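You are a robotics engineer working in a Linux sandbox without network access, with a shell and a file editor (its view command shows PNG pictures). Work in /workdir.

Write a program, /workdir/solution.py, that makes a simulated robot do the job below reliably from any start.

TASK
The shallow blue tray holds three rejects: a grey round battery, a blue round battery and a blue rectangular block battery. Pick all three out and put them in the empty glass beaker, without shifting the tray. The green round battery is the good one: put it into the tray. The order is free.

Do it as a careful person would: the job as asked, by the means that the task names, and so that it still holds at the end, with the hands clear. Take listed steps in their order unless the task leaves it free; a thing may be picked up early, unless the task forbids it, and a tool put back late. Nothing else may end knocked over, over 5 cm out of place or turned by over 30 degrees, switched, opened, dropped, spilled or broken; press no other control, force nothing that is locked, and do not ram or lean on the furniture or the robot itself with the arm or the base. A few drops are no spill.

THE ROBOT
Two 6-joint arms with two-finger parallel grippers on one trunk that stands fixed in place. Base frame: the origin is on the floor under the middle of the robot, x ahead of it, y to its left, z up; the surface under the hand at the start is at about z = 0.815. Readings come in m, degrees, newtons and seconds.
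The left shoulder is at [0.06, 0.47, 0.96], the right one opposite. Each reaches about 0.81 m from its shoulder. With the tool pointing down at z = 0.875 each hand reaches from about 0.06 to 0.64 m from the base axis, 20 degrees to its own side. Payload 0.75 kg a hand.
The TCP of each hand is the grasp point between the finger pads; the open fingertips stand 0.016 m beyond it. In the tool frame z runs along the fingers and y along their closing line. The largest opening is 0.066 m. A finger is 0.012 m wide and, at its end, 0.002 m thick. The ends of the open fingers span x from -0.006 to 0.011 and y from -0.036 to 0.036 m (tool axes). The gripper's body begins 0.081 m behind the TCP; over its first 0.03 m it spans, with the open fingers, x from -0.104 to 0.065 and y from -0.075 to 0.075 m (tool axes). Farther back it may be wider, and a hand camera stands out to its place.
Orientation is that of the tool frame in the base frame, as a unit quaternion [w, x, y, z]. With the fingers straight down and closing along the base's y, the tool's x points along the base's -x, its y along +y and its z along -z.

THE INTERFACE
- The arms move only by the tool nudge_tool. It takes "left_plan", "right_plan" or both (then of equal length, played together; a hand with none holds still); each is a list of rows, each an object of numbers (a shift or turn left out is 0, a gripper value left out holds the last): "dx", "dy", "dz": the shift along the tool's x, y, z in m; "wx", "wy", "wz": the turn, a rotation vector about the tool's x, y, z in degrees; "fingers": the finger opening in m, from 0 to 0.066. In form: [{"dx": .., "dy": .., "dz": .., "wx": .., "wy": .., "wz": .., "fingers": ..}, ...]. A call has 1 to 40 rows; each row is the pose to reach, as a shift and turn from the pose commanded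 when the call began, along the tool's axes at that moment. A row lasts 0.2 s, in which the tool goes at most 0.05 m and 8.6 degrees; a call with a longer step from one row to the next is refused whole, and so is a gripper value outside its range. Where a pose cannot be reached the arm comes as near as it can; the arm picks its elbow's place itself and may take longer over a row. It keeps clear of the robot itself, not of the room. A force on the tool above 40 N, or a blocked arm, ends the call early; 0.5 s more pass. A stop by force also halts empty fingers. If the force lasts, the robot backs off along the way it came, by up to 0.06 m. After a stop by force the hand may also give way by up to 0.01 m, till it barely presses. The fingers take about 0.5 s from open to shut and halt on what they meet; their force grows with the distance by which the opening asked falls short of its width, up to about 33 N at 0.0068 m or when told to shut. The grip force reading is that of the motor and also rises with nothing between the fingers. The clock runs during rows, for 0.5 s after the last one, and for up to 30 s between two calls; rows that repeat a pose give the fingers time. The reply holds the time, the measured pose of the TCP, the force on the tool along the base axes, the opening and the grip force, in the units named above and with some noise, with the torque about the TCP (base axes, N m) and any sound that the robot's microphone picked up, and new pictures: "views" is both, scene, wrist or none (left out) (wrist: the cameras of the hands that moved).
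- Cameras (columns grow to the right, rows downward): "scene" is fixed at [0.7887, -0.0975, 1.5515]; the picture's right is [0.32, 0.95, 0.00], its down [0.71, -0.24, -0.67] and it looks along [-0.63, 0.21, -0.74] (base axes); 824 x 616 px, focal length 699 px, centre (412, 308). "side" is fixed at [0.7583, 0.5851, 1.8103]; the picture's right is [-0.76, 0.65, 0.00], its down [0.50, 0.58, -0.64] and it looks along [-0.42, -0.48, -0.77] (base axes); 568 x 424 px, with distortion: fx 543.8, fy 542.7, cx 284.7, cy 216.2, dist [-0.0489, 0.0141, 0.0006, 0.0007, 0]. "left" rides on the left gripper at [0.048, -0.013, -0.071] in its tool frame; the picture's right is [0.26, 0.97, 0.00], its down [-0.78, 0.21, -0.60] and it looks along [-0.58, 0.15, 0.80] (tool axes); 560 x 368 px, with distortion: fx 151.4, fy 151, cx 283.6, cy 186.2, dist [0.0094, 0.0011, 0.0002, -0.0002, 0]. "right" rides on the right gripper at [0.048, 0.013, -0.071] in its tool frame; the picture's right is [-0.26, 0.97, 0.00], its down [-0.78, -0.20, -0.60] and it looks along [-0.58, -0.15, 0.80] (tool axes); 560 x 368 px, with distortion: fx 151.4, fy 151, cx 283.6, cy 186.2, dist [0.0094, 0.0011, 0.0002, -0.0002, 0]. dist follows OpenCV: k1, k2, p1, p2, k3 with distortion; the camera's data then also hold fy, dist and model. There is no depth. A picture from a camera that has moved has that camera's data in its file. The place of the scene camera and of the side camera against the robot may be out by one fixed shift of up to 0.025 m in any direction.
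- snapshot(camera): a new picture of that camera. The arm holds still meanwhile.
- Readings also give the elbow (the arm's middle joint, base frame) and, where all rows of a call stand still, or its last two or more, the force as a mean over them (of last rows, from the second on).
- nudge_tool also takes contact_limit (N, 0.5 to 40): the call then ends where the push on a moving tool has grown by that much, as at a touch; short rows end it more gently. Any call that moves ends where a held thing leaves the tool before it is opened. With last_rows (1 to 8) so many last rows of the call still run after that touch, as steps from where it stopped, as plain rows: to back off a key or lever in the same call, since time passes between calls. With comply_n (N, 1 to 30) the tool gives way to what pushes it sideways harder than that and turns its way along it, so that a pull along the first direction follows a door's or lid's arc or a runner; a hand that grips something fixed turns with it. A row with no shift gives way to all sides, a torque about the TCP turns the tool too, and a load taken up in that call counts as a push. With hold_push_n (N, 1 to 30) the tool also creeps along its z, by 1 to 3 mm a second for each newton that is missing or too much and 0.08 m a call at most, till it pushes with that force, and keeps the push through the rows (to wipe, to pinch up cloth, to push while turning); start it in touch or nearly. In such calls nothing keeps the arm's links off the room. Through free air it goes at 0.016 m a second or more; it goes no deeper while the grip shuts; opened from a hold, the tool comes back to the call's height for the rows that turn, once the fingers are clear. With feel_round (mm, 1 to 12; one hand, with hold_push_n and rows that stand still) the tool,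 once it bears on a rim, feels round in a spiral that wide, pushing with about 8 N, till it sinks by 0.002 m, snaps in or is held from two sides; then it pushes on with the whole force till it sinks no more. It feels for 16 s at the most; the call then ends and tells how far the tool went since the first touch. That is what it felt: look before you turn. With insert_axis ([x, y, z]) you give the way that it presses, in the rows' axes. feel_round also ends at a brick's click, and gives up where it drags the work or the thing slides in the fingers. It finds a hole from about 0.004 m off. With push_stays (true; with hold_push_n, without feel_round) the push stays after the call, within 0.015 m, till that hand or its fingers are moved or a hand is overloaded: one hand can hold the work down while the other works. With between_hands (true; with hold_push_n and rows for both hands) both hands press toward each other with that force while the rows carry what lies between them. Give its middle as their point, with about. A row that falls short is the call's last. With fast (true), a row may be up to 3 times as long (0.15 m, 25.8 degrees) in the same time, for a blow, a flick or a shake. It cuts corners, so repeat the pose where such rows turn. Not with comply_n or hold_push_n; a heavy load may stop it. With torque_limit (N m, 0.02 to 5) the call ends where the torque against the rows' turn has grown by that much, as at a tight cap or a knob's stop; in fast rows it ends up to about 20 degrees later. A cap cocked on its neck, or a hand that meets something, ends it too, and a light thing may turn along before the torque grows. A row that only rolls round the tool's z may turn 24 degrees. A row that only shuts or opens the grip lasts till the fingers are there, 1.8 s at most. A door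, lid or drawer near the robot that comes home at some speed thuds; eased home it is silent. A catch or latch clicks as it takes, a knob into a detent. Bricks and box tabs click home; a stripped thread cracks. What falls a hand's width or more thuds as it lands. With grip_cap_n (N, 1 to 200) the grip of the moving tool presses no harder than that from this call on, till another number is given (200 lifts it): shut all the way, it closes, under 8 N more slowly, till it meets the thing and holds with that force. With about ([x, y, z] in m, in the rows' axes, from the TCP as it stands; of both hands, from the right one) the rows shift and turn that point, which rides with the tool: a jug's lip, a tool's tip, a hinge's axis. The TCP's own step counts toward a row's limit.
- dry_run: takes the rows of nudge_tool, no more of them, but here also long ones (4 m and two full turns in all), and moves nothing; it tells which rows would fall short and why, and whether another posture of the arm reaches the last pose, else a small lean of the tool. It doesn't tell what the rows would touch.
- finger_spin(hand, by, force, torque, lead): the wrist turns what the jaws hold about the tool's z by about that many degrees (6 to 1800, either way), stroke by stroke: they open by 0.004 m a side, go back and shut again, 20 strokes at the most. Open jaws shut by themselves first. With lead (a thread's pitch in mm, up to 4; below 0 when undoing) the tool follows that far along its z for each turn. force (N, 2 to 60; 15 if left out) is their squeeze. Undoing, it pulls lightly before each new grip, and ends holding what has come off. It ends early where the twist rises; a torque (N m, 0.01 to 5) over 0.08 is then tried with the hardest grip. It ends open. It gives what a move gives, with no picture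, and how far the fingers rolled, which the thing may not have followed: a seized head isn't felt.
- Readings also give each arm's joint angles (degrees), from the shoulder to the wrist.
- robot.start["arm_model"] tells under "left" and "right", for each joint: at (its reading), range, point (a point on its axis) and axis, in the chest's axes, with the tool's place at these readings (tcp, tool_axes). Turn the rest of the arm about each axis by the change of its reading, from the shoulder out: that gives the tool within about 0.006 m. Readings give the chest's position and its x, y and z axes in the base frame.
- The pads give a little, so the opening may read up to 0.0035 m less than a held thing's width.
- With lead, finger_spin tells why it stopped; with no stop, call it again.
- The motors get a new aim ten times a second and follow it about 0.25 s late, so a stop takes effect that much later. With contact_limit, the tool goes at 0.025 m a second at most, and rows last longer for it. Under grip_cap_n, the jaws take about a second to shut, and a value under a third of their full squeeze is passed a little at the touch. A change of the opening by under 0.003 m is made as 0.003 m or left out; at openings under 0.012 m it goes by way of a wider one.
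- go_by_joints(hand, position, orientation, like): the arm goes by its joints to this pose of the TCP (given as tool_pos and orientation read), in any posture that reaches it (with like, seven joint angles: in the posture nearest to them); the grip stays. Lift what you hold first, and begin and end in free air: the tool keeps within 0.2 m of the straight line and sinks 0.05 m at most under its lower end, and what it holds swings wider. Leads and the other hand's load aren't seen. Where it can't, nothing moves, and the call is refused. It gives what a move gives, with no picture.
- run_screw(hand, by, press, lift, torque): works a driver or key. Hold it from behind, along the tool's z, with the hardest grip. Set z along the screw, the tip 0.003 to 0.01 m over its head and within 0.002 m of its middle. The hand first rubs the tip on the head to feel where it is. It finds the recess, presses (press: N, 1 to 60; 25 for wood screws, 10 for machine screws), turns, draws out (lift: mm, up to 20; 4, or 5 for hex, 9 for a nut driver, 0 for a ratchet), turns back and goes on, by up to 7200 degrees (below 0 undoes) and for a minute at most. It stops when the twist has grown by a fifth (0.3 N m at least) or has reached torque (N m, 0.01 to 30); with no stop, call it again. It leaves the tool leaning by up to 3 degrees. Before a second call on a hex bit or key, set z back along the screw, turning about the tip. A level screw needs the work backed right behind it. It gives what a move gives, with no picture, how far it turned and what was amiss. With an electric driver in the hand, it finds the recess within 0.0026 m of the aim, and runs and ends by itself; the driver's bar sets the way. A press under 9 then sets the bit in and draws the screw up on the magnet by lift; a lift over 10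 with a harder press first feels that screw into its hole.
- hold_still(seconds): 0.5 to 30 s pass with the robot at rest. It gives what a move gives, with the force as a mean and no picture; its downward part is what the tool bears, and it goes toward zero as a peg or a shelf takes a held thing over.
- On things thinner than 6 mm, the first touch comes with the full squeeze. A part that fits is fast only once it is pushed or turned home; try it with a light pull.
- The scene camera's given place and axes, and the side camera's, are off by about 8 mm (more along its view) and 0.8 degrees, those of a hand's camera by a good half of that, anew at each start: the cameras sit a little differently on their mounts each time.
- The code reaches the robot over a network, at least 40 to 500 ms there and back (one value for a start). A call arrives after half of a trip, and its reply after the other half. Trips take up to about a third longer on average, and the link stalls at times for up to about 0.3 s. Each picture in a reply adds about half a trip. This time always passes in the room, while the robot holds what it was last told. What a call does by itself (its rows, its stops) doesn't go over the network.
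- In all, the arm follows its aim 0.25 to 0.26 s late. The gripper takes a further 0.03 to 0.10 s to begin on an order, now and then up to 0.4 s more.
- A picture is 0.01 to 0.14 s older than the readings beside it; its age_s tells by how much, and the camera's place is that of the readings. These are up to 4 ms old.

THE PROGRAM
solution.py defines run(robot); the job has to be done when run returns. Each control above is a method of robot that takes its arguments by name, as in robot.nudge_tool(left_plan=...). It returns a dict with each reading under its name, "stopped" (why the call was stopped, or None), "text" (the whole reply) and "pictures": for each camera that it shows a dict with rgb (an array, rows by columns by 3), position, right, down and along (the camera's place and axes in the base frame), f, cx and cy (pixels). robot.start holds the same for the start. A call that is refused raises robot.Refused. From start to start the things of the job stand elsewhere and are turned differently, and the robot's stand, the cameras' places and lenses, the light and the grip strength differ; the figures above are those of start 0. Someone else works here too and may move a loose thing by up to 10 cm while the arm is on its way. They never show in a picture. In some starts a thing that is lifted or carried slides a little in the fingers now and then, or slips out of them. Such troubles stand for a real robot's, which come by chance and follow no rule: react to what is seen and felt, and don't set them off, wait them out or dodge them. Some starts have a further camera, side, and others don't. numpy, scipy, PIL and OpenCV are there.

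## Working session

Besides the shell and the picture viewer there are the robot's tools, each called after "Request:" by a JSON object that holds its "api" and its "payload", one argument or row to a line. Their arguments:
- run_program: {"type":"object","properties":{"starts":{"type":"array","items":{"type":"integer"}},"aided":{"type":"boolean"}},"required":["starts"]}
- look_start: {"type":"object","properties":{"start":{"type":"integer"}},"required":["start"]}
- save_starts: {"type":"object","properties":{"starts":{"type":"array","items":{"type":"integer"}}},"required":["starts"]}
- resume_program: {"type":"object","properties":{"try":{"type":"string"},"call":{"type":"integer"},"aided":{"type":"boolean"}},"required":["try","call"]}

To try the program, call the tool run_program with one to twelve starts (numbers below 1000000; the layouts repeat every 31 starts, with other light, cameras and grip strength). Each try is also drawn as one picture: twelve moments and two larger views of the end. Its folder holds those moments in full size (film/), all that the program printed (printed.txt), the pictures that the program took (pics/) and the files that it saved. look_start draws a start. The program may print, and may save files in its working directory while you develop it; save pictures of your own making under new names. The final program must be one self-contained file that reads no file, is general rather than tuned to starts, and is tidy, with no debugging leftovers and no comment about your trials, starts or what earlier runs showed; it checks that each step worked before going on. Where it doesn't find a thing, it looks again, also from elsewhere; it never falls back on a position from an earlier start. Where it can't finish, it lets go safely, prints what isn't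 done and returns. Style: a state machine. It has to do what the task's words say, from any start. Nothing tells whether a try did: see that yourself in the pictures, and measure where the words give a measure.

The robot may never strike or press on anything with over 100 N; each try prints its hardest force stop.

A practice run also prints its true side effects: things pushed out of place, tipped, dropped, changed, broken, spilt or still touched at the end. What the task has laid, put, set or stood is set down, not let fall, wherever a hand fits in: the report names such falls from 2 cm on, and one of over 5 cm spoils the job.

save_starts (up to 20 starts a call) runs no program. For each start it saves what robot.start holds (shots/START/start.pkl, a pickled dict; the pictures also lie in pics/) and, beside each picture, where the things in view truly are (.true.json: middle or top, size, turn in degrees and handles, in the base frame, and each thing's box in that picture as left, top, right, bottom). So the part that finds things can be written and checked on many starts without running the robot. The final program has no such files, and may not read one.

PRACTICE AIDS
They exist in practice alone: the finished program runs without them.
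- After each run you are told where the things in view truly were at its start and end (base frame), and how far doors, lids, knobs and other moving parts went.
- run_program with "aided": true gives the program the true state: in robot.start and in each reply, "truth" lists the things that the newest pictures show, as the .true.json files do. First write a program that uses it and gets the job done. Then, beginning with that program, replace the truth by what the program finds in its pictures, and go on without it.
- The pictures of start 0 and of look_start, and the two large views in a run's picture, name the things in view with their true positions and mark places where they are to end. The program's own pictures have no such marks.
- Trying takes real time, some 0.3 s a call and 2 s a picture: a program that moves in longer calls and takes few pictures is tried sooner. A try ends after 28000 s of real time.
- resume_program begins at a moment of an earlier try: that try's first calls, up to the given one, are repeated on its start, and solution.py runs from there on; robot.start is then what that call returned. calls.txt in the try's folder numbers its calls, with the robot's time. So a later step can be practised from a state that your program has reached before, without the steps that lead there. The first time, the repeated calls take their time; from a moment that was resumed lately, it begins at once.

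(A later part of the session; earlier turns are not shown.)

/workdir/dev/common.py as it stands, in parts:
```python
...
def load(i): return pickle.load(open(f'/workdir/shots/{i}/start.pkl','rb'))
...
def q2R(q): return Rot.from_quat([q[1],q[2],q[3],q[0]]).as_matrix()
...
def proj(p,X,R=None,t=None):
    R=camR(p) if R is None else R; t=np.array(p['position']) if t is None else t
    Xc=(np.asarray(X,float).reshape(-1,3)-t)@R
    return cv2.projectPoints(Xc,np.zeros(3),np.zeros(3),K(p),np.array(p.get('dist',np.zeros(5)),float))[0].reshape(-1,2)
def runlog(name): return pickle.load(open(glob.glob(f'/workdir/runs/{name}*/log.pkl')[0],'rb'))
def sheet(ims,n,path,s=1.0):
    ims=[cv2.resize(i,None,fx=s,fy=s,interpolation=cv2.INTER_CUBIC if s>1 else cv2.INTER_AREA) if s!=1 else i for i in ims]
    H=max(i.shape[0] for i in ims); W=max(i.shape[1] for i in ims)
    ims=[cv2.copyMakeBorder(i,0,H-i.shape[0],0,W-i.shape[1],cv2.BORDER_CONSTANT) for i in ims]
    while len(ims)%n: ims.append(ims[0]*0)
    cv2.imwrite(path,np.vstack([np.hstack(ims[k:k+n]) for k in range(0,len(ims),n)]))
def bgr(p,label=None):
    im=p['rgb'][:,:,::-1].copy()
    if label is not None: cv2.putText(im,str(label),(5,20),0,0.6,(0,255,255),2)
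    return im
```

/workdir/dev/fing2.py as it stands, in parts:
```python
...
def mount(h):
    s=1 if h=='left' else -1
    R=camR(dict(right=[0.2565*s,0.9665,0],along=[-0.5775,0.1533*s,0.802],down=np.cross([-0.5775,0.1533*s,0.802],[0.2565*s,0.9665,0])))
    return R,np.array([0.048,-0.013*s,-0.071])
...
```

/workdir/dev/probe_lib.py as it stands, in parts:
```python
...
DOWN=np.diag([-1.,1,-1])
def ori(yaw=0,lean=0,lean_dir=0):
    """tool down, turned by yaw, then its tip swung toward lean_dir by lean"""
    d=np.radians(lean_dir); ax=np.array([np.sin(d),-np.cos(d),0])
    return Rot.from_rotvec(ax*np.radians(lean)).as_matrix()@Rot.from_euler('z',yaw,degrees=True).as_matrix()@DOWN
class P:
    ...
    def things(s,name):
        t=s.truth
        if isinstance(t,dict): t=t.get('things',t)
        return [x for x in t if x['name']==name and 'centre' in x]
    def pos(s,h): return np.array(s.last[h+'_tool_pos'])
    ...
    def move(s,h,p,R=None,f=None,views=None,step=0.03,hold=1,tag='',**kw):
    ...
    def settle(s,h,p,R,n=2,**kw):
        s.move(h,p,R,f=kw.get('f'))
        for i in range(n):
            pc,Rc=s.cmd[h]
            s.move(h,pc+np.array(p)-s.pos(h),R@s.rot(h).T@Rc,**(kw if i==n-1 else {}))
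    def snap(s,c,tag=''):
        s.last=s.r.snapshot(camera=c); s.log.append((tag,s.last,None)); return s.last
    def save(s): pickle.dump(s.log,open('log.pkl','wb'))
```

View /workdir/out/a.jpg

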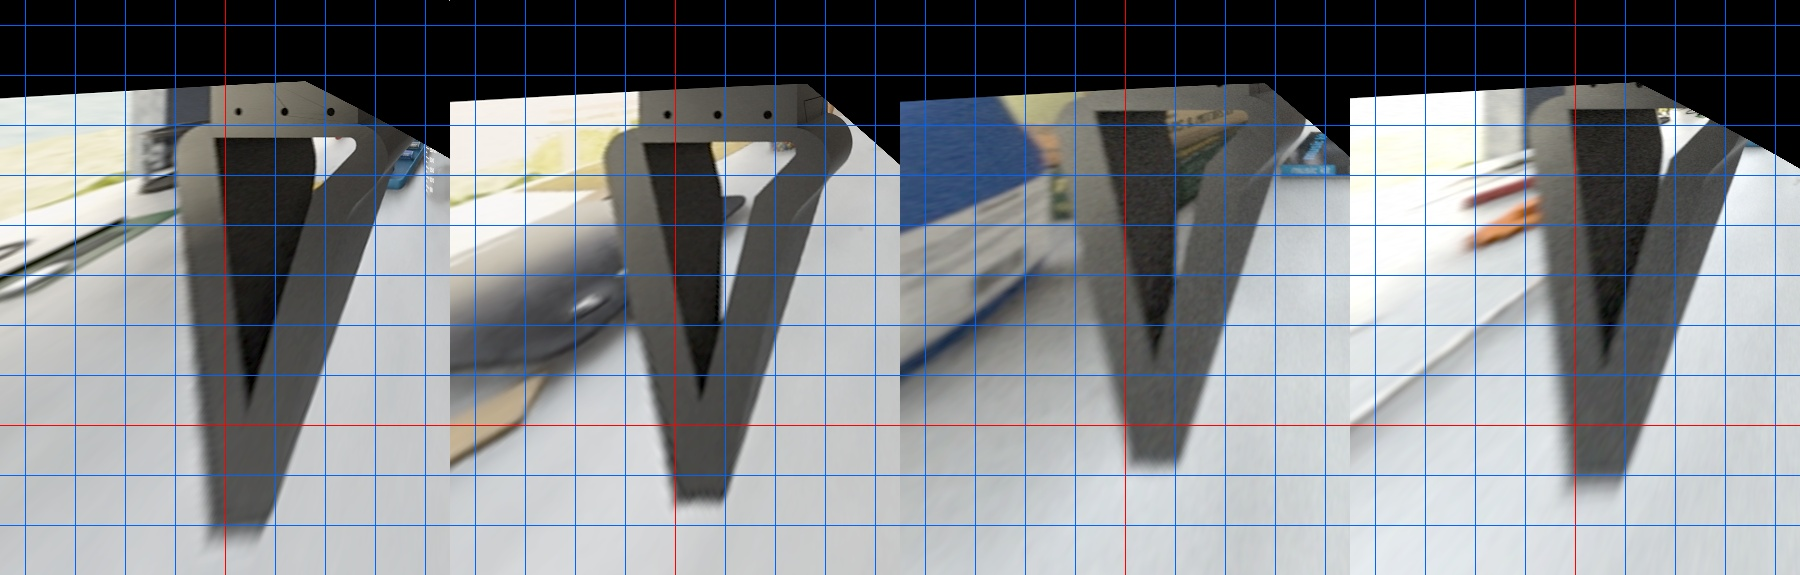

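```bash
cd /workdir/dev; cat > fing3.py <<'E'
from common import *
from fing2 import mount
from scipy.optimize import least_squares
from scipy.spatial import ConvexHull
from scipy.ndimage import gaussian_filter1d
def verts(m,w,s):
    x0,x1,t0,x2,x3,g,t1,g0=m
    z0,z1=0.016,-0.024
    V=[[x,s*(w/2+y),z0] for x in(x0,x1) for y in(g0,g0+t0)]+[[x,s*(w/2+y),z1] for x in(x2,x3) for y in(g,t1)]
    return np.array(V)
def campose(h,c):
    R,t=mount(h); return Rot.from_rotvec(c[3:]).as_matrix()@R,t+c[:3]
def samples(p,h,c,m,w):
    R,t=campose(h,c); out=[]
    for s in(-1,1):
        V=verts(m,w,s); uv=proj(p,V,R,t); hv=ConvexHull(uv).vertices
        for a,b in zip(hv,np.roll(hv,-1)):
            if a>=4 and b>=4: continue
            l=np.linalg.norm(uv[b]-uv[a]); n=int(l/2.5)
            d=(uv[b]-uv[a])/l
            for f in (np.arange(n)+.5)/max(n,1):
                out.append((s,a,b,f,d[1],-d[0]))
    return np.array(out)
def pts(p,h,c,m,w,S):
    R,t=campose(h,c); V=verts(m,w,1)
    X=V[S[:,1].astype(int)]*(1-S[:,3:4])+V[S[:,2].astype(int)]*S[:,3:4]; X[:,1]*=S[:,0]
    return proj(p,X,R,t)
def search(g,uv,n,reach):
    o=np.arange(-reach,reach+.01,0.5)
    xy=(uv[:,None]+n[:,None]*o[None,:,None]).astype('float32')
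    pr=cv2.remap(g,xy[...,0],xy[...,1],cv2.INTER_CUBIC,borderMode=cv2.BORDER_REPLICATE)
    d=gaussian_filter1d(pr,1.5,axis=1,order=1); k=d[:,1:-1].argmax(1)+1; r=np.arange(len(k))
    a,b,c=d[r,k-1],d[r,k],d[r,k+1]
    return o[k]+0.5*np.clip(0.5*(a-c)/(a-2*b+c-1e-9),-1,1),b
def gray(p): return p['rgb'].astype('float32').mean(2)
def coarse(p,h,m,w):
    g=cv2.GaussianBlur(np.minimum(gray(p),150),(0,0),1.5); c=np.zeros(6); S=samples(p,h,c,m,w); best=[]
    R,t=mount(h); V=verts(m,w,1)
    X=V[S[:,1].astype(int)]*(1-S[:,3:4])+V[S[:,2].astype(int)]*S[:,3:4]; X[:,1]*=S[:,0]
    G=np.stack(np.meshgrid(*[np.arange(-.012,.0121,.0012)]*3),-1).reshape(-1,3)
    Xc=(X[None]-t-G[:,None])@R; uv=Xc[...,:2]/Xc[...,2:]*p['f']+[p['cx'],p['cy']]
    f=lambda q:cv2.remap(g,q[...,0].astype('float32'),q[...,1].astype('float32'),cv2.INTER_LINEAR,borderMode=cv2.BORDER_REPLICATE)
    sc=np.minimum(f(uv+2*S[:,4:])-f(uv-2*S[:,4:]),40).mean(1)
    return np.r_[G[sc.argmax()],0,0,0]
if __name__=='__main__':
    L=runlog('003'); cams=[]
    cams.append(('left',[(L[i][1]['pictures']['left'],L[i][1]['left_grip_width']) for i in (2,3,4,5)]))
    cams.append(('right',[(L[i][1]['pictures']['right'],L[i][1]['right_grip_width']) for i in (25,26,27,28)]))
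    for i in range(1,40):
        s=load(i)
        for h in('left','right'): cams.append((h,[(s['pictures'][h],0.066)]))
    m=np.array([-.003,.008,.002,-.010,.019,.002,.02,0.])
    C=np.array([coarse(v[0][0],h,m,v[0][1]) for h,v in cams])
    for it,reach in enumerate((8,6,4,3,3,2,2)):
        obs=[]
        for k,(h,v) in enumerate(cams):
            for p,w in v:
                S=samples(p,h,C[k],m,w); uv=pts(p,h,C[k],m,w,S); o,st=search(gray(p),uv,S[:,4:],reach)
                ok=st>3; obs.append((k,h,p,w,S[ok],(uv+o[:,None]*S[:,4:])[ok]))
        N=8+6*len(cams)
        for gn in range(3):
            H=np.zeros((N,N)); b=np.zeros(N); rr=[]
            for k,h,p,w,S,T in obs:
                f=lambda x:((pts(p,h,x[8:],x[:8],w,S)-T)*S[:,4:]).sum(1)
                x=np.r_[m,C[k]]; r=f(x); J=np.stack([(f(x+1e-5*e)-r)/1e-5 for e in np.eye(14)],1)
                W=1/(1+(r/(reach/5))**2)/0.5**2*(10 if k<2 else 1); idx=np.r_[0:8,8+6*k:14+6*k]
                H[np.ix_(idx,idx)]+=J.T@(J*W[:,None]); b[idx]-=J.T@(W*r); rr.append(r)
            pr=np.r_[np.zeros(7),1e12,np.tile([1/.003**2]*3+[1/.006**2]*3,len(cams))]
            dx=np.linalg.solve(H+np.diag(pr+1),b-pr*np.r_[m,C.ravel()])
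            m=m+dx[:8]; C=C+dx[8:].reshape(-1,6)
        print(it,(m*1000).round(2),np.median(np.abs(np.concatenate(rr))).round(3),(C.mean(0)*1000).round(1),(C.std(0)*1000).round(1))
    print((C[:12]*1000).round(1)); print((np.abs(C).max(0)*1000).round(1))
    pickle.dump((m,C),open('fing.pkl','wb'))
    out=[]
    for k,h,p,w,S,T in obs[:12]:
        im=cv2.resize(bgr(p)[100:260,140:430],None,fx=2,fy=2,interpolation=cv2.INTER_CUBIC)
        for u in pts(p,h,C[k],m,w,samples(p,h,C[k],m,w)): cv2.circle(im,tuple(((u-[140,100]+.5)*2).astype(int)),1,(0,0,255),-1)
        out.append(im)
    sheet(out[::2],3,'../out/a.jpg')
E
time python3 fing3.py
```

```text
0 [ -1.39   8.68   1.56 -16.2   16.33   4.17  20.04   0.  ] 0.118 [-0.   0.3  0.7 -1.2  1.3  0.1] [4.3 2.8 4.5 5.7 4.7 4.5]
1 [ -1.2    8.48   1.72 -16.56  16.4    4.28  19.58   0.  ] 0.095 [ 0.   0.3  0.4 -1.6  0.1 -0.3] [4.3 2.9 4.5 5.3 3.8 4.5]
2 [ -1.19   8.48   1.72 -16.46  16.39   4.26  19.59   0.  ] 0.083 [ 0.   0.3  0.4 -1.5  0.1 -0.3] [4.4 2.9 4.5 4.9 3.8 4.4]
3 [ -1.2    8.46   1.73 -16.43  16.39   4.25  19.59   0.  ] 0.08 [ 0.   0.3  0.4 -1.4  0.1 -0.3] [4.4 2.9 4.5 4.7 3.8 4.4]
4 [ -1.2    8.46   1.73 -16.43  16.39   4.25  19.6    0.  ] 0.079 [ 0.   0.3  0.4 -1.4  0.1 -0.3] [4.4 2.9 4.5 4.8 3.8 4.5]
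5 [ -1.2    8.45   1.77 -16.39  16.39   4.23  19.57   0.  ] 0.076 [ 0.   0.3  0.4 -1.3  0.1 -0.2] [4.4 2.9 4.5 4.5 3.7 4.4]
6 [ -1.2    8.45   1.76 -16.38  16.39   4.23  19.58   0.  ] 0.077 [ 0.   0.3  0.4 -1.3  0.1 -0.2] [4.4 2.9 4.5 4.5 3.7 4.4]
[[-0.5  0.5 -2.  -2.6  2.7 -9. ]
 [-1.3 -4.   6.3 -7.7  0.1 -0.6]
 [ 5.5  0.4 -0.8 -9.7  2.2  2.4]
 [-1.4 -2.5  3.1  1.5  6.4 -3.8]
 [-3.4  3.3  5.3 -3.9 -6.5  0.2]
 [-1.   1.4 -0.8  2.4 -4.4  4.2]
 [ 2.8 -5.8 -3.  -3.1  5.5  0.8]
 [-6.1  4.   1.  -4.9 -2.4  1.7]
 [ 2.1 -1.7  0.3  2.5  5.8 -8.5]
 [ 3.8  1.5 -8.  -1.4  5.   5.9]
 [-1.9 -1.1  2.4 -4.7 -2.7 -5.4]
 [-2.2  4.7 -8.   1.6 -3.   2.2]]
[12.7  5.8 14.5 13.3  9.1 12.9]
real	0m11.676s
user	0m10.902s
sys	0m1.030s
```

View /workdir/out/a.jpg

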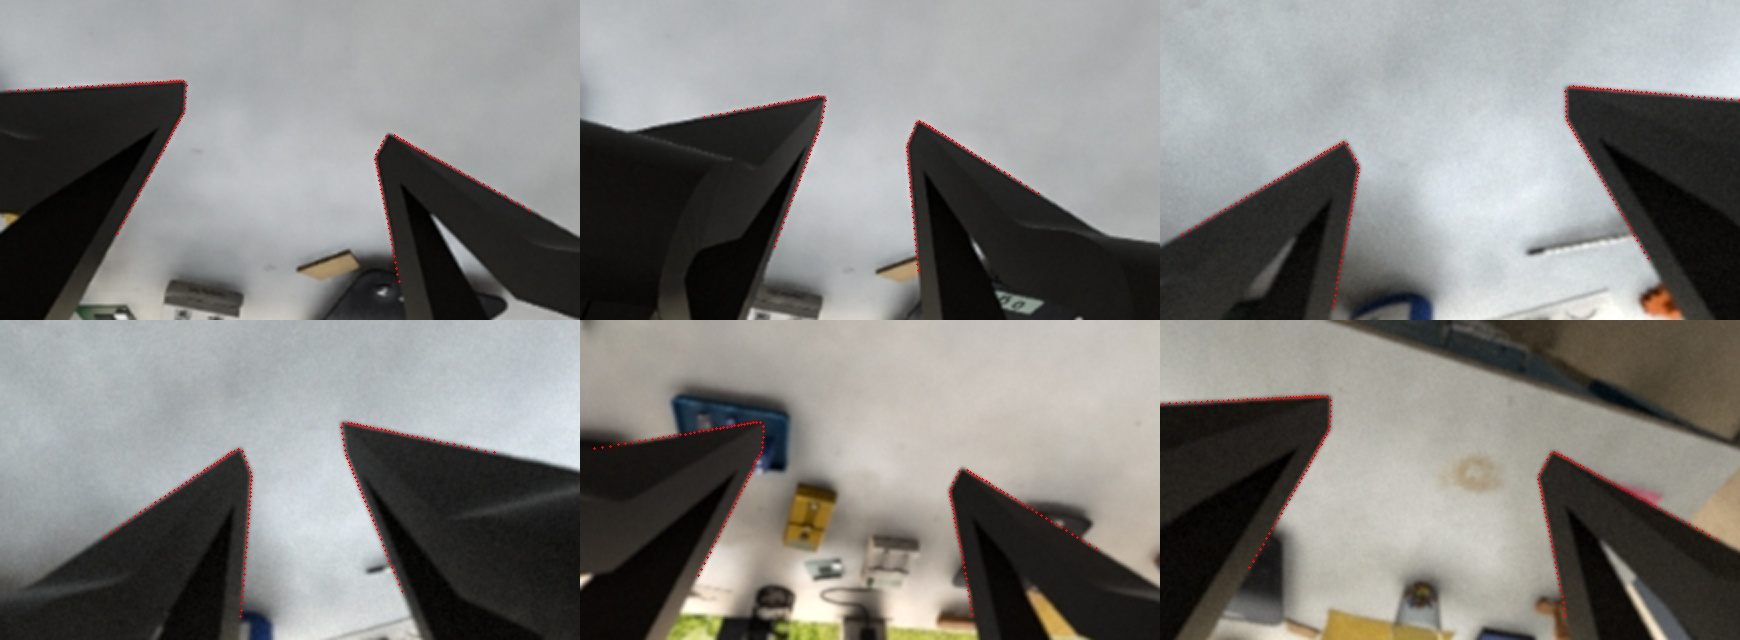

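```bash
cd /workdir/dev; cat > tray1.py <<'E'
from common import *
from fing2 import mount
from fing3 import search, campose
import fing3
from scipy.spatial import ConvexHull
def rrect(a,b,r,z,n=5):
    P=[]
    for k,(sx,sy) in enumerate(((1,1),(-1,1),(-1,-1),(1,-1))):
        t=np.radians(90*k+np.linspace(0,90,n)); P+=list(np.c_[sx*(a-r)+r*np.cos(t),sy*(b-r)+r*np.sin(t),z+0*t])
    return np.array(P)
def tverts(m):
    a,b,r,z,ta,zb=m
    return np.vstack([rrect(a,b,r,z),rrect(a-ta,b-ta,r-ta,zb)])
def hs(uv):
    hv=ConvexHull(uv).vertices; out=[]
    for a,b in zip(hv,np.roll(hv,-1)):
        l=np.linalg.norm(uv[b]-uv[a]); n=max(1,int(min(l,600)/2.5)); d=(uv[b]-uv[a])/l
        for f in (np.arange(n)+.5)/n: out.append((a,b,f,d[1],-d[0]))
    return np.array(out)
def X(V,S): return V[S[:,0].astype(int)]*(1-S[:,2:3])+V[S[:,1].astype(int)]*S[:,2:3]
def pose(R0,t0,e): return Rot.from_rotvec(e[3:]).as_matrix()@R0,t0+e[:3]
def toolcam(rep,h,c):
    Rt=q2R(rep[h+'_orientation']); pt=np.array(rep[h+'_tool_pos']); R,t=campose(h,c); return Rt,pt,R,t
def cam(o,e):
    Rt,pt,R,t=o; Rw,pw=pose(Rt,pt,e); return Rw@R,pw+Rw@t
def feat(p):
    f=p['rgb'].astype('float32'); return f[...,0]-f[...,2]
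def fit(views,T,m,fixm=False):
    E=np.zeros((len(views),6))
    for k,(p,o) in enumerate(views):
        f=cv2.GaussianBlur(np.clip(feat(p),-45,-10),(0,0),2); R,t=cam(o,E[k]); V=tverts(m)+T; S=hs(proj(p,V,R,t)); uv=proj(p,X(V,S),R,t)
        G=np.stack(np.meshgrid(*[np.arange(-30,31,2.)]*2),-1).reshape(-1,1,2)
        g=lambda q:cv2.remap(f,q[...,0].astype('float32'),q[...,1].astype('float32'),cv2.INTER_LINEAR,borderMode=cv2.BORDER_REPLICATE)
        d=G[(g(uv+G+3*S[:,3:])-g(uv+G-3*S[:,3:])).mean(1).argmax(),0]
        c=uv.mean(0); a=np.r_[(c-[p['cx'],p['cy']])/p['f'],1]; b=np.r_[(c+d-[p['cx'],p['cy']])/p['f'],1]
        w=R@np.cross(b/np.linalg.norm(b),a/np.linalg.norm(a)); E[k,3:]=w; E[k,:3]=-np.cross(w,t-o[1])
    for it,reach in enumerate((12,10,8,6,4,3,3,2,2)):
        obs=[]
        for k,(p,o) in enumerate(views):
            R,t=cam(o,E[k]); V=tverts(m)+T; S=hs(proj(p,V,R,t)); uv=proj(p,X(V,S),R,t)
            of,st=search(feat(p),uv,S[:,3:],reach); ok=(st>2.5)&(uv>4).all(1)&(uv<[555,364]).all(1)
            obs.append((S[ok],(uv+of[:,None]*S[:,3:])[ok]))
        N=6+6*len(views)
        for gn in range(3):
            H=np.zeros((N,N)); b=np.zeros(N); rr=[]
            for k,((p,o),(S,U)) in enumerate(zip(views,obs)):
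                f=lambda x:((proj(p,X(tverts(x[:6])+T,S),*cam(o,x[6:]))-U)*S[:,3:]).sum(1)
                x=np.r_[m,E[k]]; r=f(x); J=np.stack([(f(x+1e-5*e)-r)/1e-5 for e in np.eye(12)],1)
                W=1/(1+(r/(reach/5))**2); idx=np.r_[0:6,6+6*k:12+6*k]
                H[np.ix_(idx,idx)]+=J.T@(J*W[:,None]); b[idx]-=J.T@(W*r); rr.append(r)
            pr=np.r_[np.array([0,1e14,0,1e14,0,0])+(1e14 if it<5 or fixm else 1e4),np.zeros(N-6)]
            p2=np.r_[np.zeros(6),np.tile([1/.015**2]*3+[1/.08**2]*3,len(views))]
            dx=np.linalg.solve(H+np.diag(pr+p2),b-p2*np.r_[m,E.ravel()]); m=m+dx[:6]; E=E+dx[6:].reshape(-1,6)
    return m,E,rr
if __name__=='__main__':
    L=runlog('003'); fm,C=pickle.load(open('fing.pkl','rb')); T=np.array([.49,.1,.815]); ids=[8,9,10,11,12,13,14,15,16,17,18,19,22,31,32,33]
    views=[]
    for i in ids:
        h='left' if i<25 else 'right'; views.append((L[i][1]['pictures'][h],toolcam(L[i][1],h,C[int(h=='right')])))
    m,E,rr=fit(views,T,np.array([.0425,.065,.008,.0175,.002,.001])); print(m*1000); out=[]
    for i,e,r,(p,o) in zip(ids,E,rr,views):
        h='left' if i<25 else 'right'
        print(i,(e[:3]*1000).round(1),np.degrees(e[3:]).round(1),len(r),np.median(abs(r)).round(2),L[i][1][h+'_joint angles'])
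        im=bgr(p,i); V=tverts(m)+T; R,t=cam(o,e); S=hs(proj(p,V,R,t))
        for u in proj(p,X(V,S),R,t)[::2]: cv2.circle(im,tuple(np.round(u).astype(int)),0,(0,0,255),-1)
        out.append(im[:250,150:500])
    sheet(out,4,'../out/a.jpg',1.3)
E
time python3 tray1.py
```

```text
[42.54704316 65.00000083  7.81146178 17.49999913  1.41746739 11.46003857]
8 [ 0.7 -1.2  1. ] [-1.7  1.   2.1] 130 0.08 [40.4, 29.4, 0.0, 56.6, 0.1, 74.4, 40.5]
9 [-1.1 -1.4  1.5] [-1.5  0.5  2.4] 163 0.07 [40.6, 30.4, 0.0, 69.5, 0.1, 59.8, 40.7]
10 [-1.2 -0.9  2. ] [-1.8  0.4  2.5] 182 0.08 [40.6, 32.5, 0.0, 73.7, 0.1, 53.5, 40.7]
11 [-0.2 -1.2  2. ] [-1.6  0.7  2.5] 197 0.07 [38.8, 34.2, 0.0, 73.1, 0.8, 48.4, 38.4]
12 [-0.6 -0.7  2.4] [-1.8  0.6  2.2] 194 0.1 [38.7, 34.4, 0.0, 72.8, 1.0, 48.2, -6.7]
13 [-1.  -0.6  2.6] [-1.7  0.7  2.4] 161 0.07 [38.7, 34.5, 0.0, 72.6, 1.0, 48.2, -51.7]
14 [-0.4 -0.   1.9] [-2.   0.6  2.3] 185 0.08 [38.7, 34.6, 0.0, 72.5, 1.0, 48.2, 82.8]
15 [-0.9 -1.3  1.2] [-1.3  0.2  2.5] 154 0.08 [40.5, 44.0, 0.0, 51.9, 0.5, 79.4, 40.9]
16 [-1.6 -1.2  1.1] [-1.9  0.2  2.2] 175 0.11 [46.8, 46.3, 0.0, 53.5, -11.3, 70.0, 49.6]
17 [ 0.5 -0.7  1.2] [-1.7  0.8  2.3] 134 0.09 [40.8, 31.7, 0.0, 56.5, -0.1, 74.3, 41.0]
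18 [ 4.3 -3.6  3.5] [-0.6  1.8  2.7] 64 0.15 [45.0, 22.4, 0.0, 70.1, -0.1, 88.5, 45.0]
19 [ 1.4 -1.8  2.1] [-1.1  1.1  2.5] 92 0.12 [42.2, 27.8, 0.0, 69.1, 0.1, 83.8, 42.1]
22 [-2.6 -3.  -1.9] [-0.2 -0.8  2.4] 54 0.14 [45.2, 23.4, 0.0, 80.6, 0.1, 76.7, 45.8]
31 [-0.5  3.4  0.2] [-1.6  0.4 -0.7] 107 0.18 [50.9, 34.5, 0.0, 61.6, -0.5, 49.3, 51.3]
32 [-0.6  2.7  1. ] [-0.4  1.3 -0.6] 88 0.25 [50.9, 36.4, 0.0, 67.3, -0.7, 40.9, 1.8]
33 [-3.1  1.7 -1.3] [-1.1 -0.6 -0.6] 175 0.25 [50.5, 45.5, 0.0, 59.6, 0.2, 35.4, 30.1]
real	0m2.262s
user	0m2.277s
sys	0m0.137s
```

View /workdir/out/a.jpg

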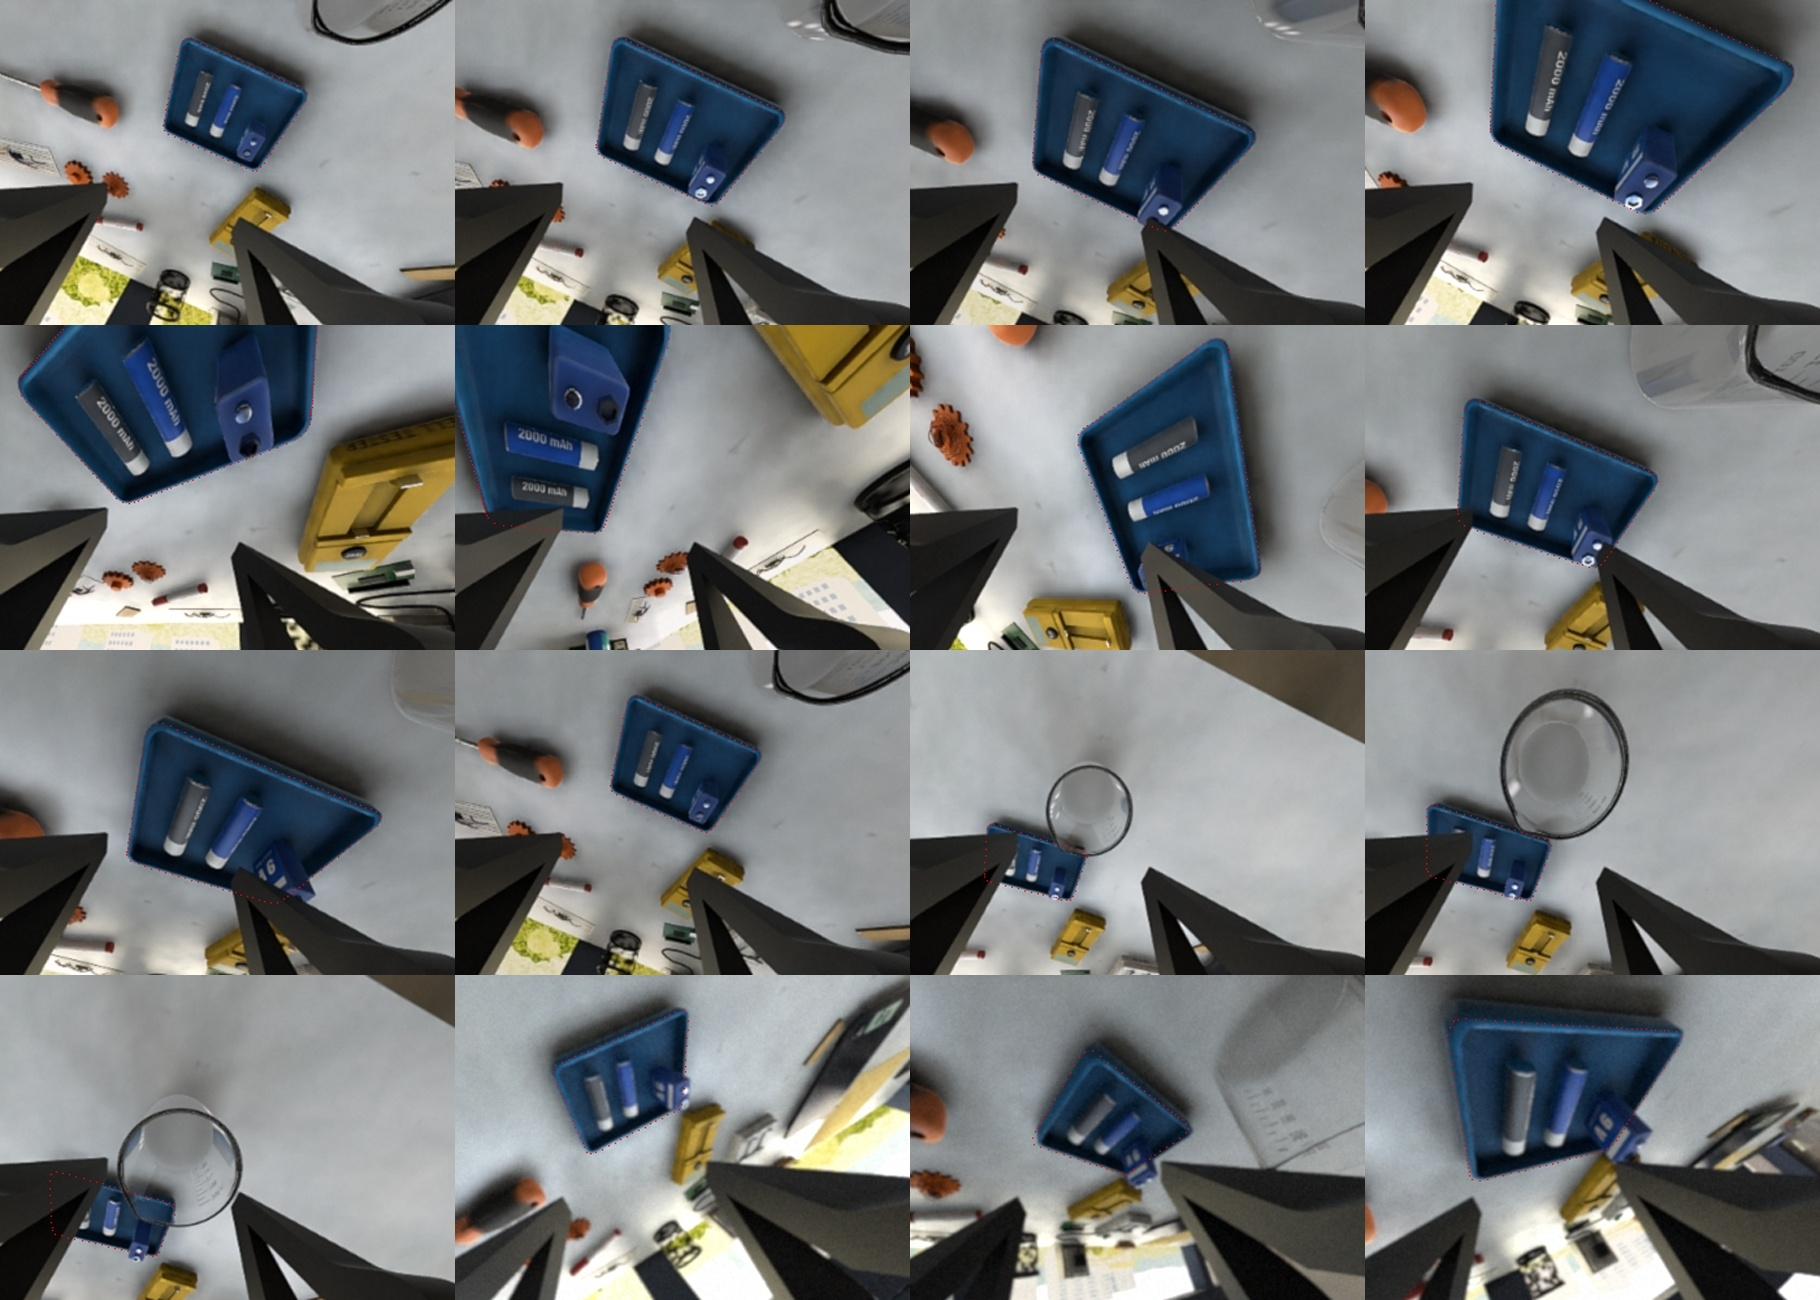

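```bash
cd /workdir; cat > dev/p2.py <<'E'
def run(robot):
    s=P(robot)
    try:
        h='right'
        s.move('left',[0.3,0.45,1.1],DOWN)
        cam=robot.start['pictures']['scene']['position']; c=np.array([0.56,-0.02,1.07]); v=(c-cam)/np.linalg.norm(c-cam)
        z=np.cross(v,[1,-0.55,0]); z/=np.linalg.norm(z); z*=np.sign(z[1]); print(z)
        for x in (v,np.cross(z,v),-v):
            R=np.c_[x,np.cross(z,x),z]
            s.move(h,c+0.05*z,R,f=0.03,hold=3); s.snap('scene','shape')
        s.move(h,c+0.05*z,R,f=0.066,hold=3); s.snap('scene','shape')
    finally:
        s.save()
E
cat dev/probe_lib.py dev/p2.py > solution.py
```

```text
(no output)
```

Request:
{"api": "run_program", "payload": {
  "starts": [0],
  "aided": true
}}

```text
start 0: the program ran to its end; ended at 19 s after 9 calls; force stops 0; side effects: none; picture: runs/004_start0/film.png
truly, at the start (base frame, m): block battery middle [0.499, 0.137, 0.843], turned 0.0 degrees; lab beaker middle [0.385, 0.142, 0.862], turned 156.0 degrees; rechargeable battery middle [0.49, 0.066, 0.826], turned 0.0 degrees; rechargeable battery middle [0.49, 0.098, 0.826], turned 0.0 degrees; rechargeable battery middle [0.297, -0.14, 0.822], turned -19.0 degrees; battery tray top [0.49, 0.1, 0.818], turned -90.0 degrees; battery tray middle [0.49, 0.1, 0.824], turned -90.0 degrees; tester spring contact middle [0.571, 0.207, 0.841], slid to -0.0 (shut 0.0, open 0.004); cross screwdriver middle [0.55, -0.13, 0.83], turned -84.0 degrees; battery tester middle [0.62, 0.2, 0.829], turned -98.0 degrees; test key middle [0.642, 0.197, 0.844], slid to -0.0 (shut 0.0, open 0.002)
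truly, at the end (base frame, m): block battery middle [0.499, 0.137, 0.843], turned 0.0 degrees; lab beaker middle [0.385, 0.142, 0.862], turned 156.0 degrees; rechargeable battery middle [0.49, 0.066, 0.826], turned 0.0 degrees; rechargeable battery middle [0.49, 0.098, 0.826], turned 0.0 degrees; rechargeable battery middle [0.297, -0.14, 0.822], turned -19.0 degrees; battery tray top [0.49, 0.1, 0.818], turned -90.0 degrees; failed print middle [0.66, -0.03, 0.823], turned -90.0 degrees; battery tray middle [0.49, 0.1, 0.824], turned -90.0 degrees; cross screwdriver middle [0.55, -0.13, 0.83], turned -84.0 degrees; test key middle [0.642, 0.197, 0.844], slid to -0.0 (shut 0.0, open 0.002); tester spring contact middle [0.571, 0.207, 0.841], slid to -0.0 (shut 0.0, open 0.004); printed gear middle [0.67, -0.1, 0.826], turned -90.0 degrees; battery tester middle [0.62, 0.2, 0.829], turned -98.0 degrees; marker pen middle [0.75, -0.03, 0.824], turned -70.0 degrees; soldered prototype board middle [0.69, -0.23, 0.821], turned -76.0 degrees; controller board middle [0.76, 0.24, 0.82], turned -70.0 degrees
truly, parts that move: tester spring contact slides from 0 (shut) to 4 (open) mm: -0 at the start, -0 to -0 on the way, -0 at the end; test key slides from 0 (shut) to 2 (open) mm: -0 at the start, -0 to -0 on the way, -0 at the end; left spring contact slides from 0 (shut) to 4 (open) mm: -0 at the start, -0 to -0 on the way, -0 at the end
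1  left t 2.7 cmd [0.3  0.45 1.1 ] err [ 1.9 -0.6 -1. ] [-0.3  0.3  0. ] F [10.5, -1.5, 7.2] w 0.066 0.0 None
[ 0.48006909  0.87285289 -0.08753001]
2  right t 7.0 cmd [0.584  0.0236 1.0656] err [-0.8 -1.1  1.8] [ 0.3  0.5 -0.1] F [-12.4, -8.3, 1.9] w 0.03 0.0 None
4  right t 11.5 cmd [0.584  0.0236 1.0656] err [ 0.1 -0.4  1.7] [ 0.4  0.2 -0. ] F [-1.0, -0.7, 1.5] w 0.03 0.1 None
6  right t 16.1 cmd [0.584  0.0236 1.0656] err [ 0.2 -0.8  0.7] [ 0.2  0.1 -0. ] F [-1.9, -1.1, 1.2] w 0.03 0.1 None
8  right t 18.5 cmd [0.584  0.0236 1.0656] err [-0.1 -0.4 -0. ] [0.  0.  0.1] F [-8.1, -4.3, 0.5] w 0.066 0.1 None
```

```bash
cd /workdir/dev; cat > shape.py <<'E'
from common import *
L=runlog('004'); out=[]; res=0.0004
for i,ax in ((3,1),(5,0),(9,1)):
    r=L[i][1]; p=r['pictures']['scene']; Rt=q2R(r['right_orientation']); t=np.array(r['right_tool_pos'])
    us=np.arange(-0.13,0.11,res); zs=np.arange(-0.3,0.04,res); U,Z=np.meshgrid(us,zs); P=np.zeros(U.shape+(3,)); P[...,ax]=U; P[...,2]=Z
    uv=proj(p,P.reshape(-1,3)@Rt.T+t).reshape(*U.shape,2).astype('float32')
    im=cv2.remap(p['rgb'][:,:,::-1],uv[...,0],uv[...,1],cv2.INTER_CUBIC); im=(255*(im/255.)**0.5).astype('uint8'); o=im.copy()
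    for x in np.arange(-0.12,0.11,0.02):
        c=int(round((x+0.13)/res)); cv2.line(o,(c,0),(c,999),(0,0,255) if abs(x)<1e-6 else (255,100,0),1)
    for z in np.arange(-0.28,0.03,0.02):
        c=int(round((z+0.3)/res)); cv2.line(o,(0,c),(999,c),(0,0,255) if abs(z)<1e-6 else (255,100,0),1)
    out.append(cv2.addWeighted(im,.6,o,.4,0))
sheet(out,3,'../out/a.jpg')
E
python3 shape.py
```

```text
Traceback (most recent call last):
  File "/workdir/dev/shape.py", line 4, in <module>
    r=L[i][1]; p=r['pictures']['scene']; Rt=q2R(r['right_orientation']); t=np.array(r['right_tool_pos'])
                                                ~^^^^^^^^^^^^^^^^^^^^^
KeyError: 'right_orientation'
```

View /workdir/out/a.jpg

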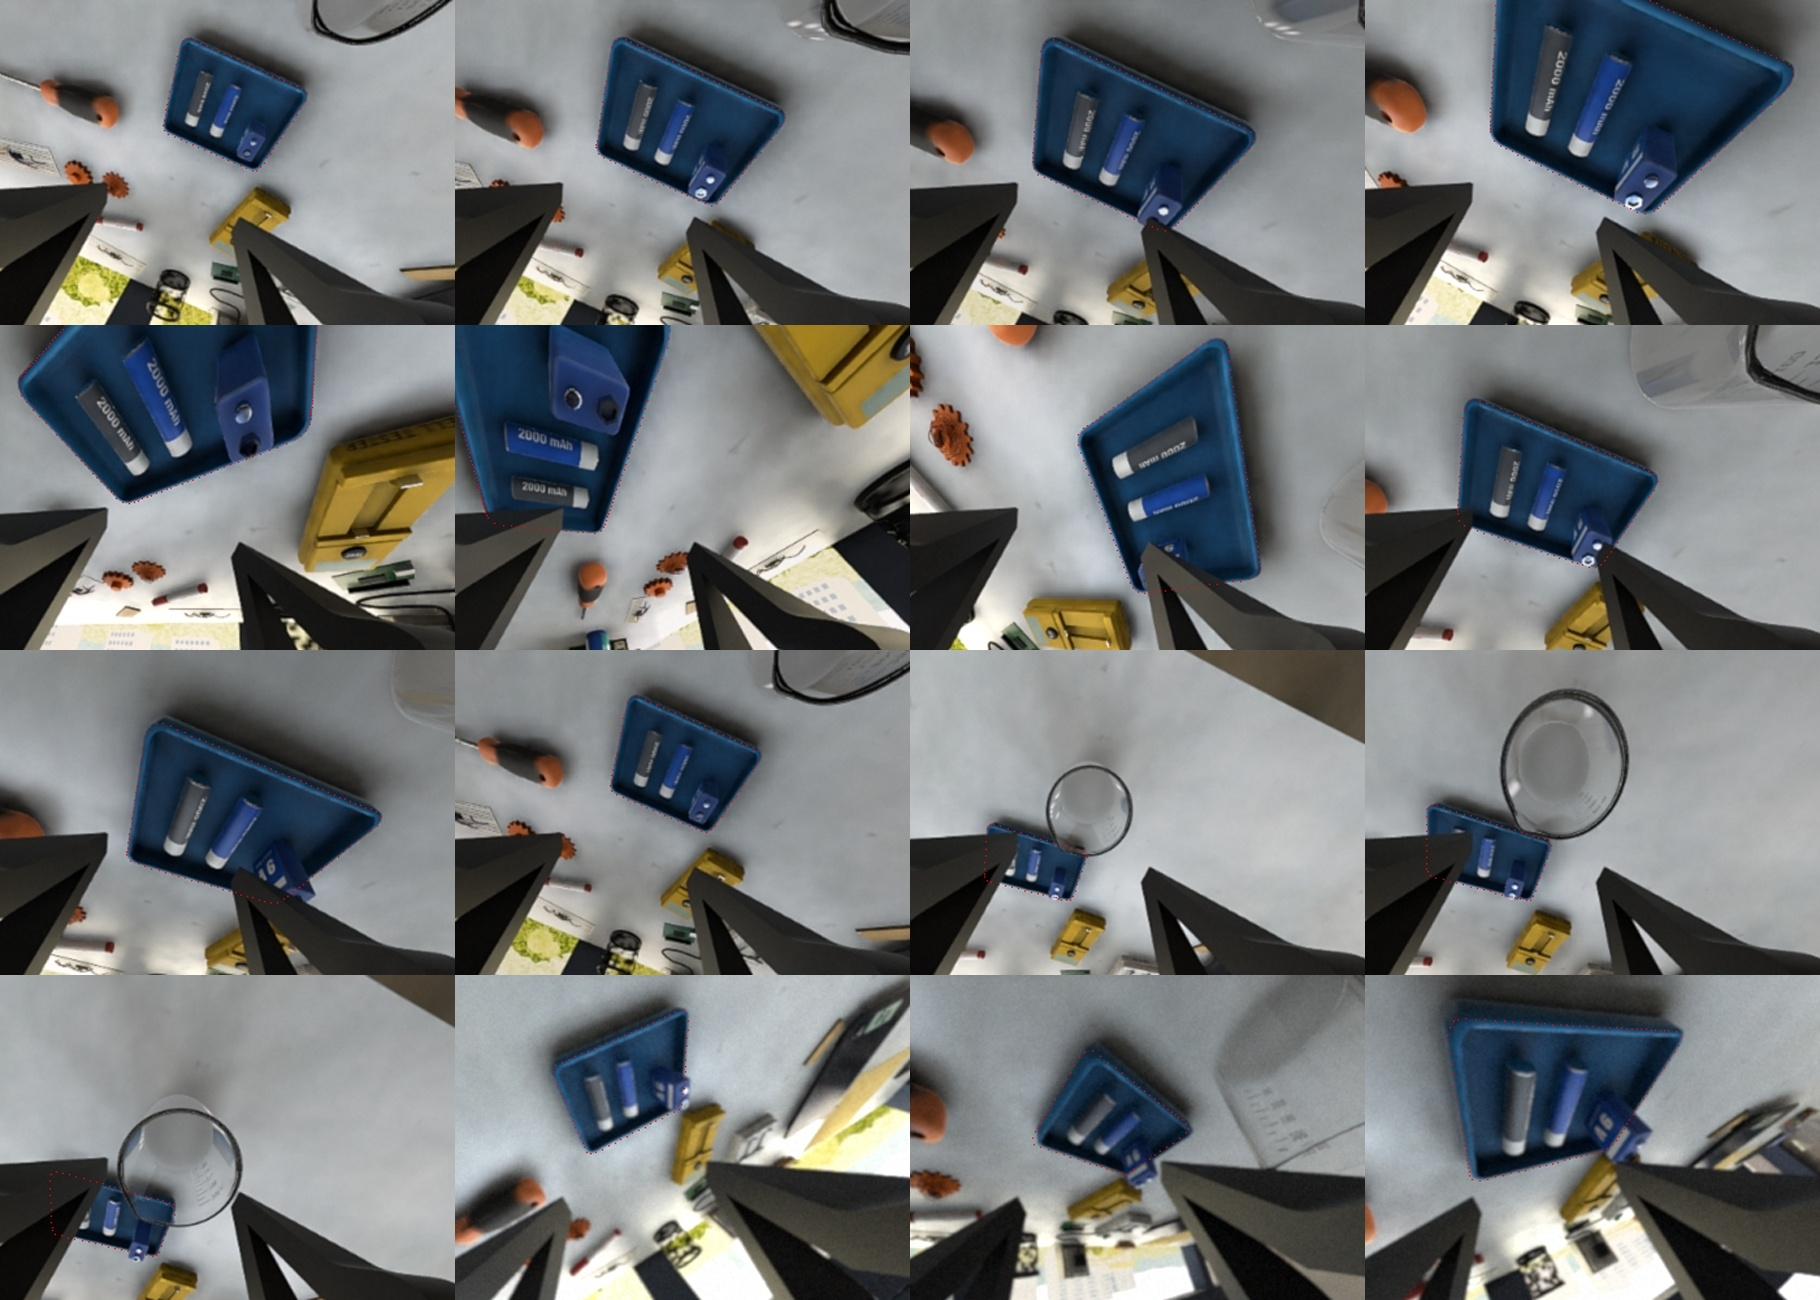

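```bash
cd /workdir/dev; sed -i "s/r=L\[i\]\[1\]; p=r\['pictures'\]\['scene'\];/r=L[i-1][1]; p=L[i][1]['pictures']['scene'];/" shape.py; python3 shape.py && echo ok; python3 -c "
from common import *
print(list(runlog('004')[3][1].keys()))"
```

```text
ok
['stopped', 'text', 'taken', 'truth', 'pictures']
```

View /workdir/out/a.jpg

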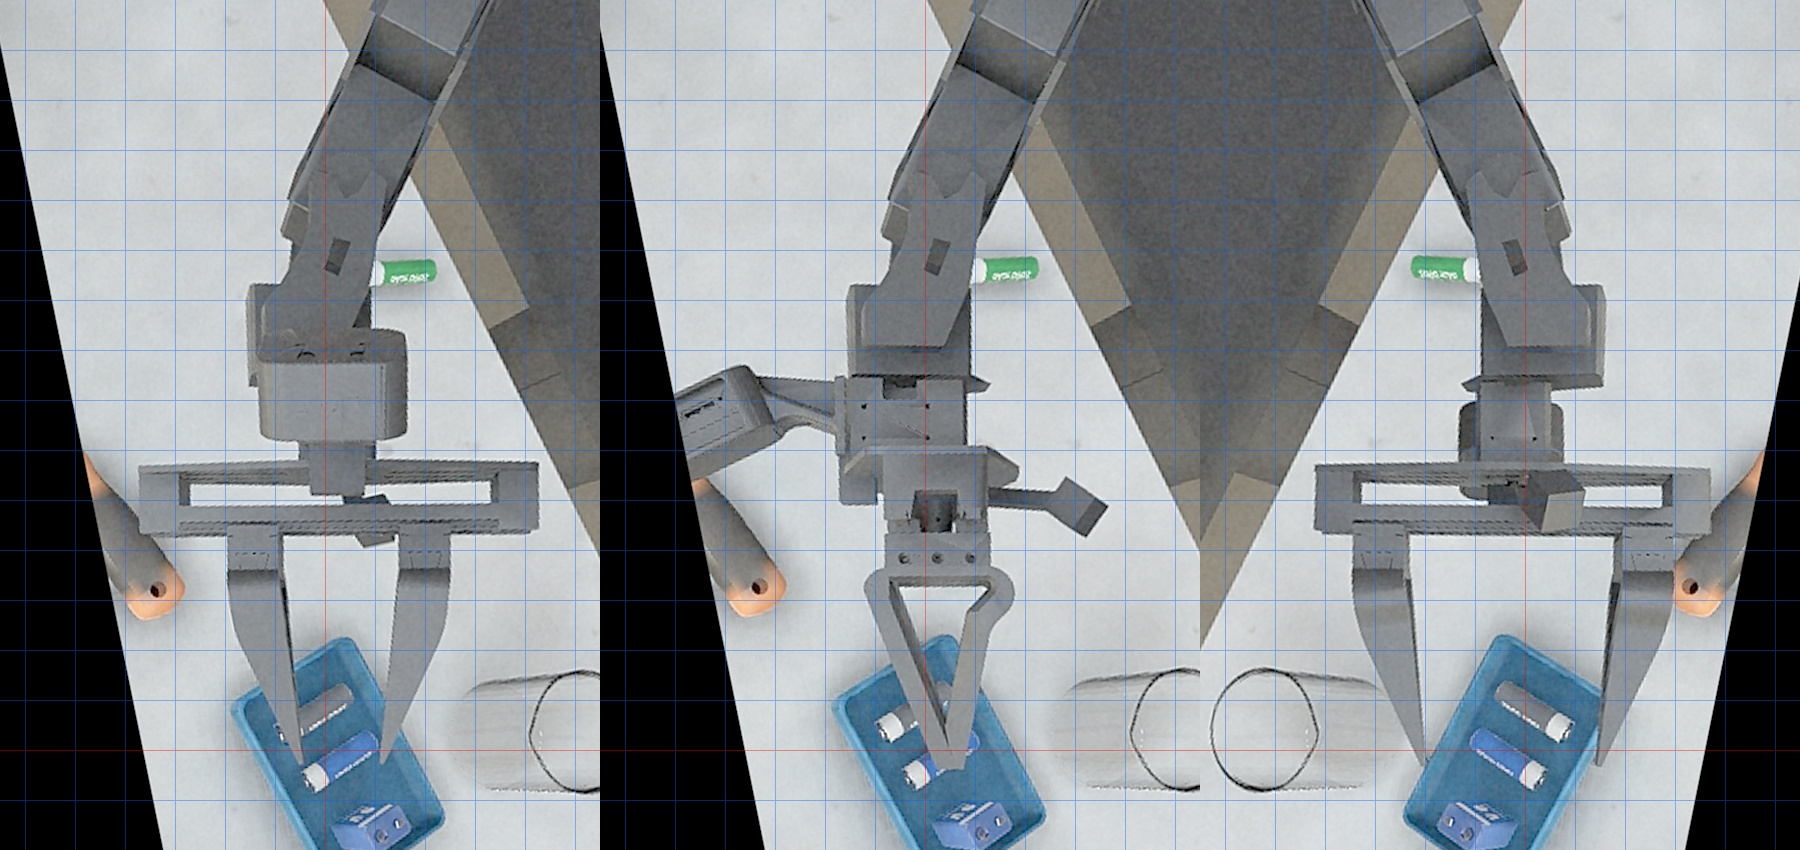

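```bash
cd /workdir; cat > dev/p3.py <<'E'
TIP=np.array([0.0036,0,0.016])
def run(robot):
    s=P(robot)
    tr=np.array(s.things('battery tray')[0]['centre']); bk=np.array(s.things('lab beaker')[0]['centre'])
    try:
        h='left'
        s.move('right',[0.3,-0.3,1.05],DOWN)
        for name,tip,R,f,rel in (('block',tr+[0.009,0.037,0.022],ori(0,8,-30),0.045,0.925),('blue',tr+[0,-0.002,-0.003],ori(0,12,-10),0.032,0.925),('grey',tr+[0,-0.034,-0.003],ori(0,15,-10),0.032,0.885)):
            g=tip-R@TIP
            s.move(h,g+[0,0,0.15],R,f=f)
            s.settle(h,g+[0,0,0.03],R,views='wrist',tag='above')
            pc,Rc=s.cmd[h]
            s.move(h,pc-[0,0,0.026],Rc,step=0.005,hold=2)
            for k in range(2):
                pc,Rc=s.cmd[h]; s.move(h,pc+g-s.pos(h),Rc,hold=2,views='wrist' if k else None,tag='at')
            pc,Rc=s.cmd[h]
            s.move(h,pc,Rc,f=0.0,hold=4,views='wrist',tag='shut',grip_cap_n=15)
            s.move(h,pc+[0,0,0.03],Rc,step=0.005)
            s.move(h,pc+[0,0,0.16],Rc,views='wrist',tag='lifted')
            b=np.r_[bk[:2],0.97]-DOWN@TIP
            s.settle(h,b,DOWN,views='wrist',tag='over')
            b[2]=rel+0.016
            s.settle(h,b+[0,0,0.04],DOWN,n=1)
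            pc,Rc=s.cmd[h]
            s.move(h,pc-[0,0,0.04],Rc,step=0.005,views='wrist',tag='in')
            pc,Rc=s.cmd[h]
            s.move(h,pc,Rc,f=s.last[h+'_grip_width']+0.006,hold=4,views='wrist',tag='open'); print([l for l in s.last['text'].split('\n') if not l.startswith(('left_','right_','chest'))])
            s.move(h,pc+[0,0,0.1],Rc,step=0.01,views='wrist',tag='out')
        s.snap('scene')
    finally:
        s.save()
E
cat dev/probe_lib.py dev/p3.py > solution.py
```

```text
(no output)
```

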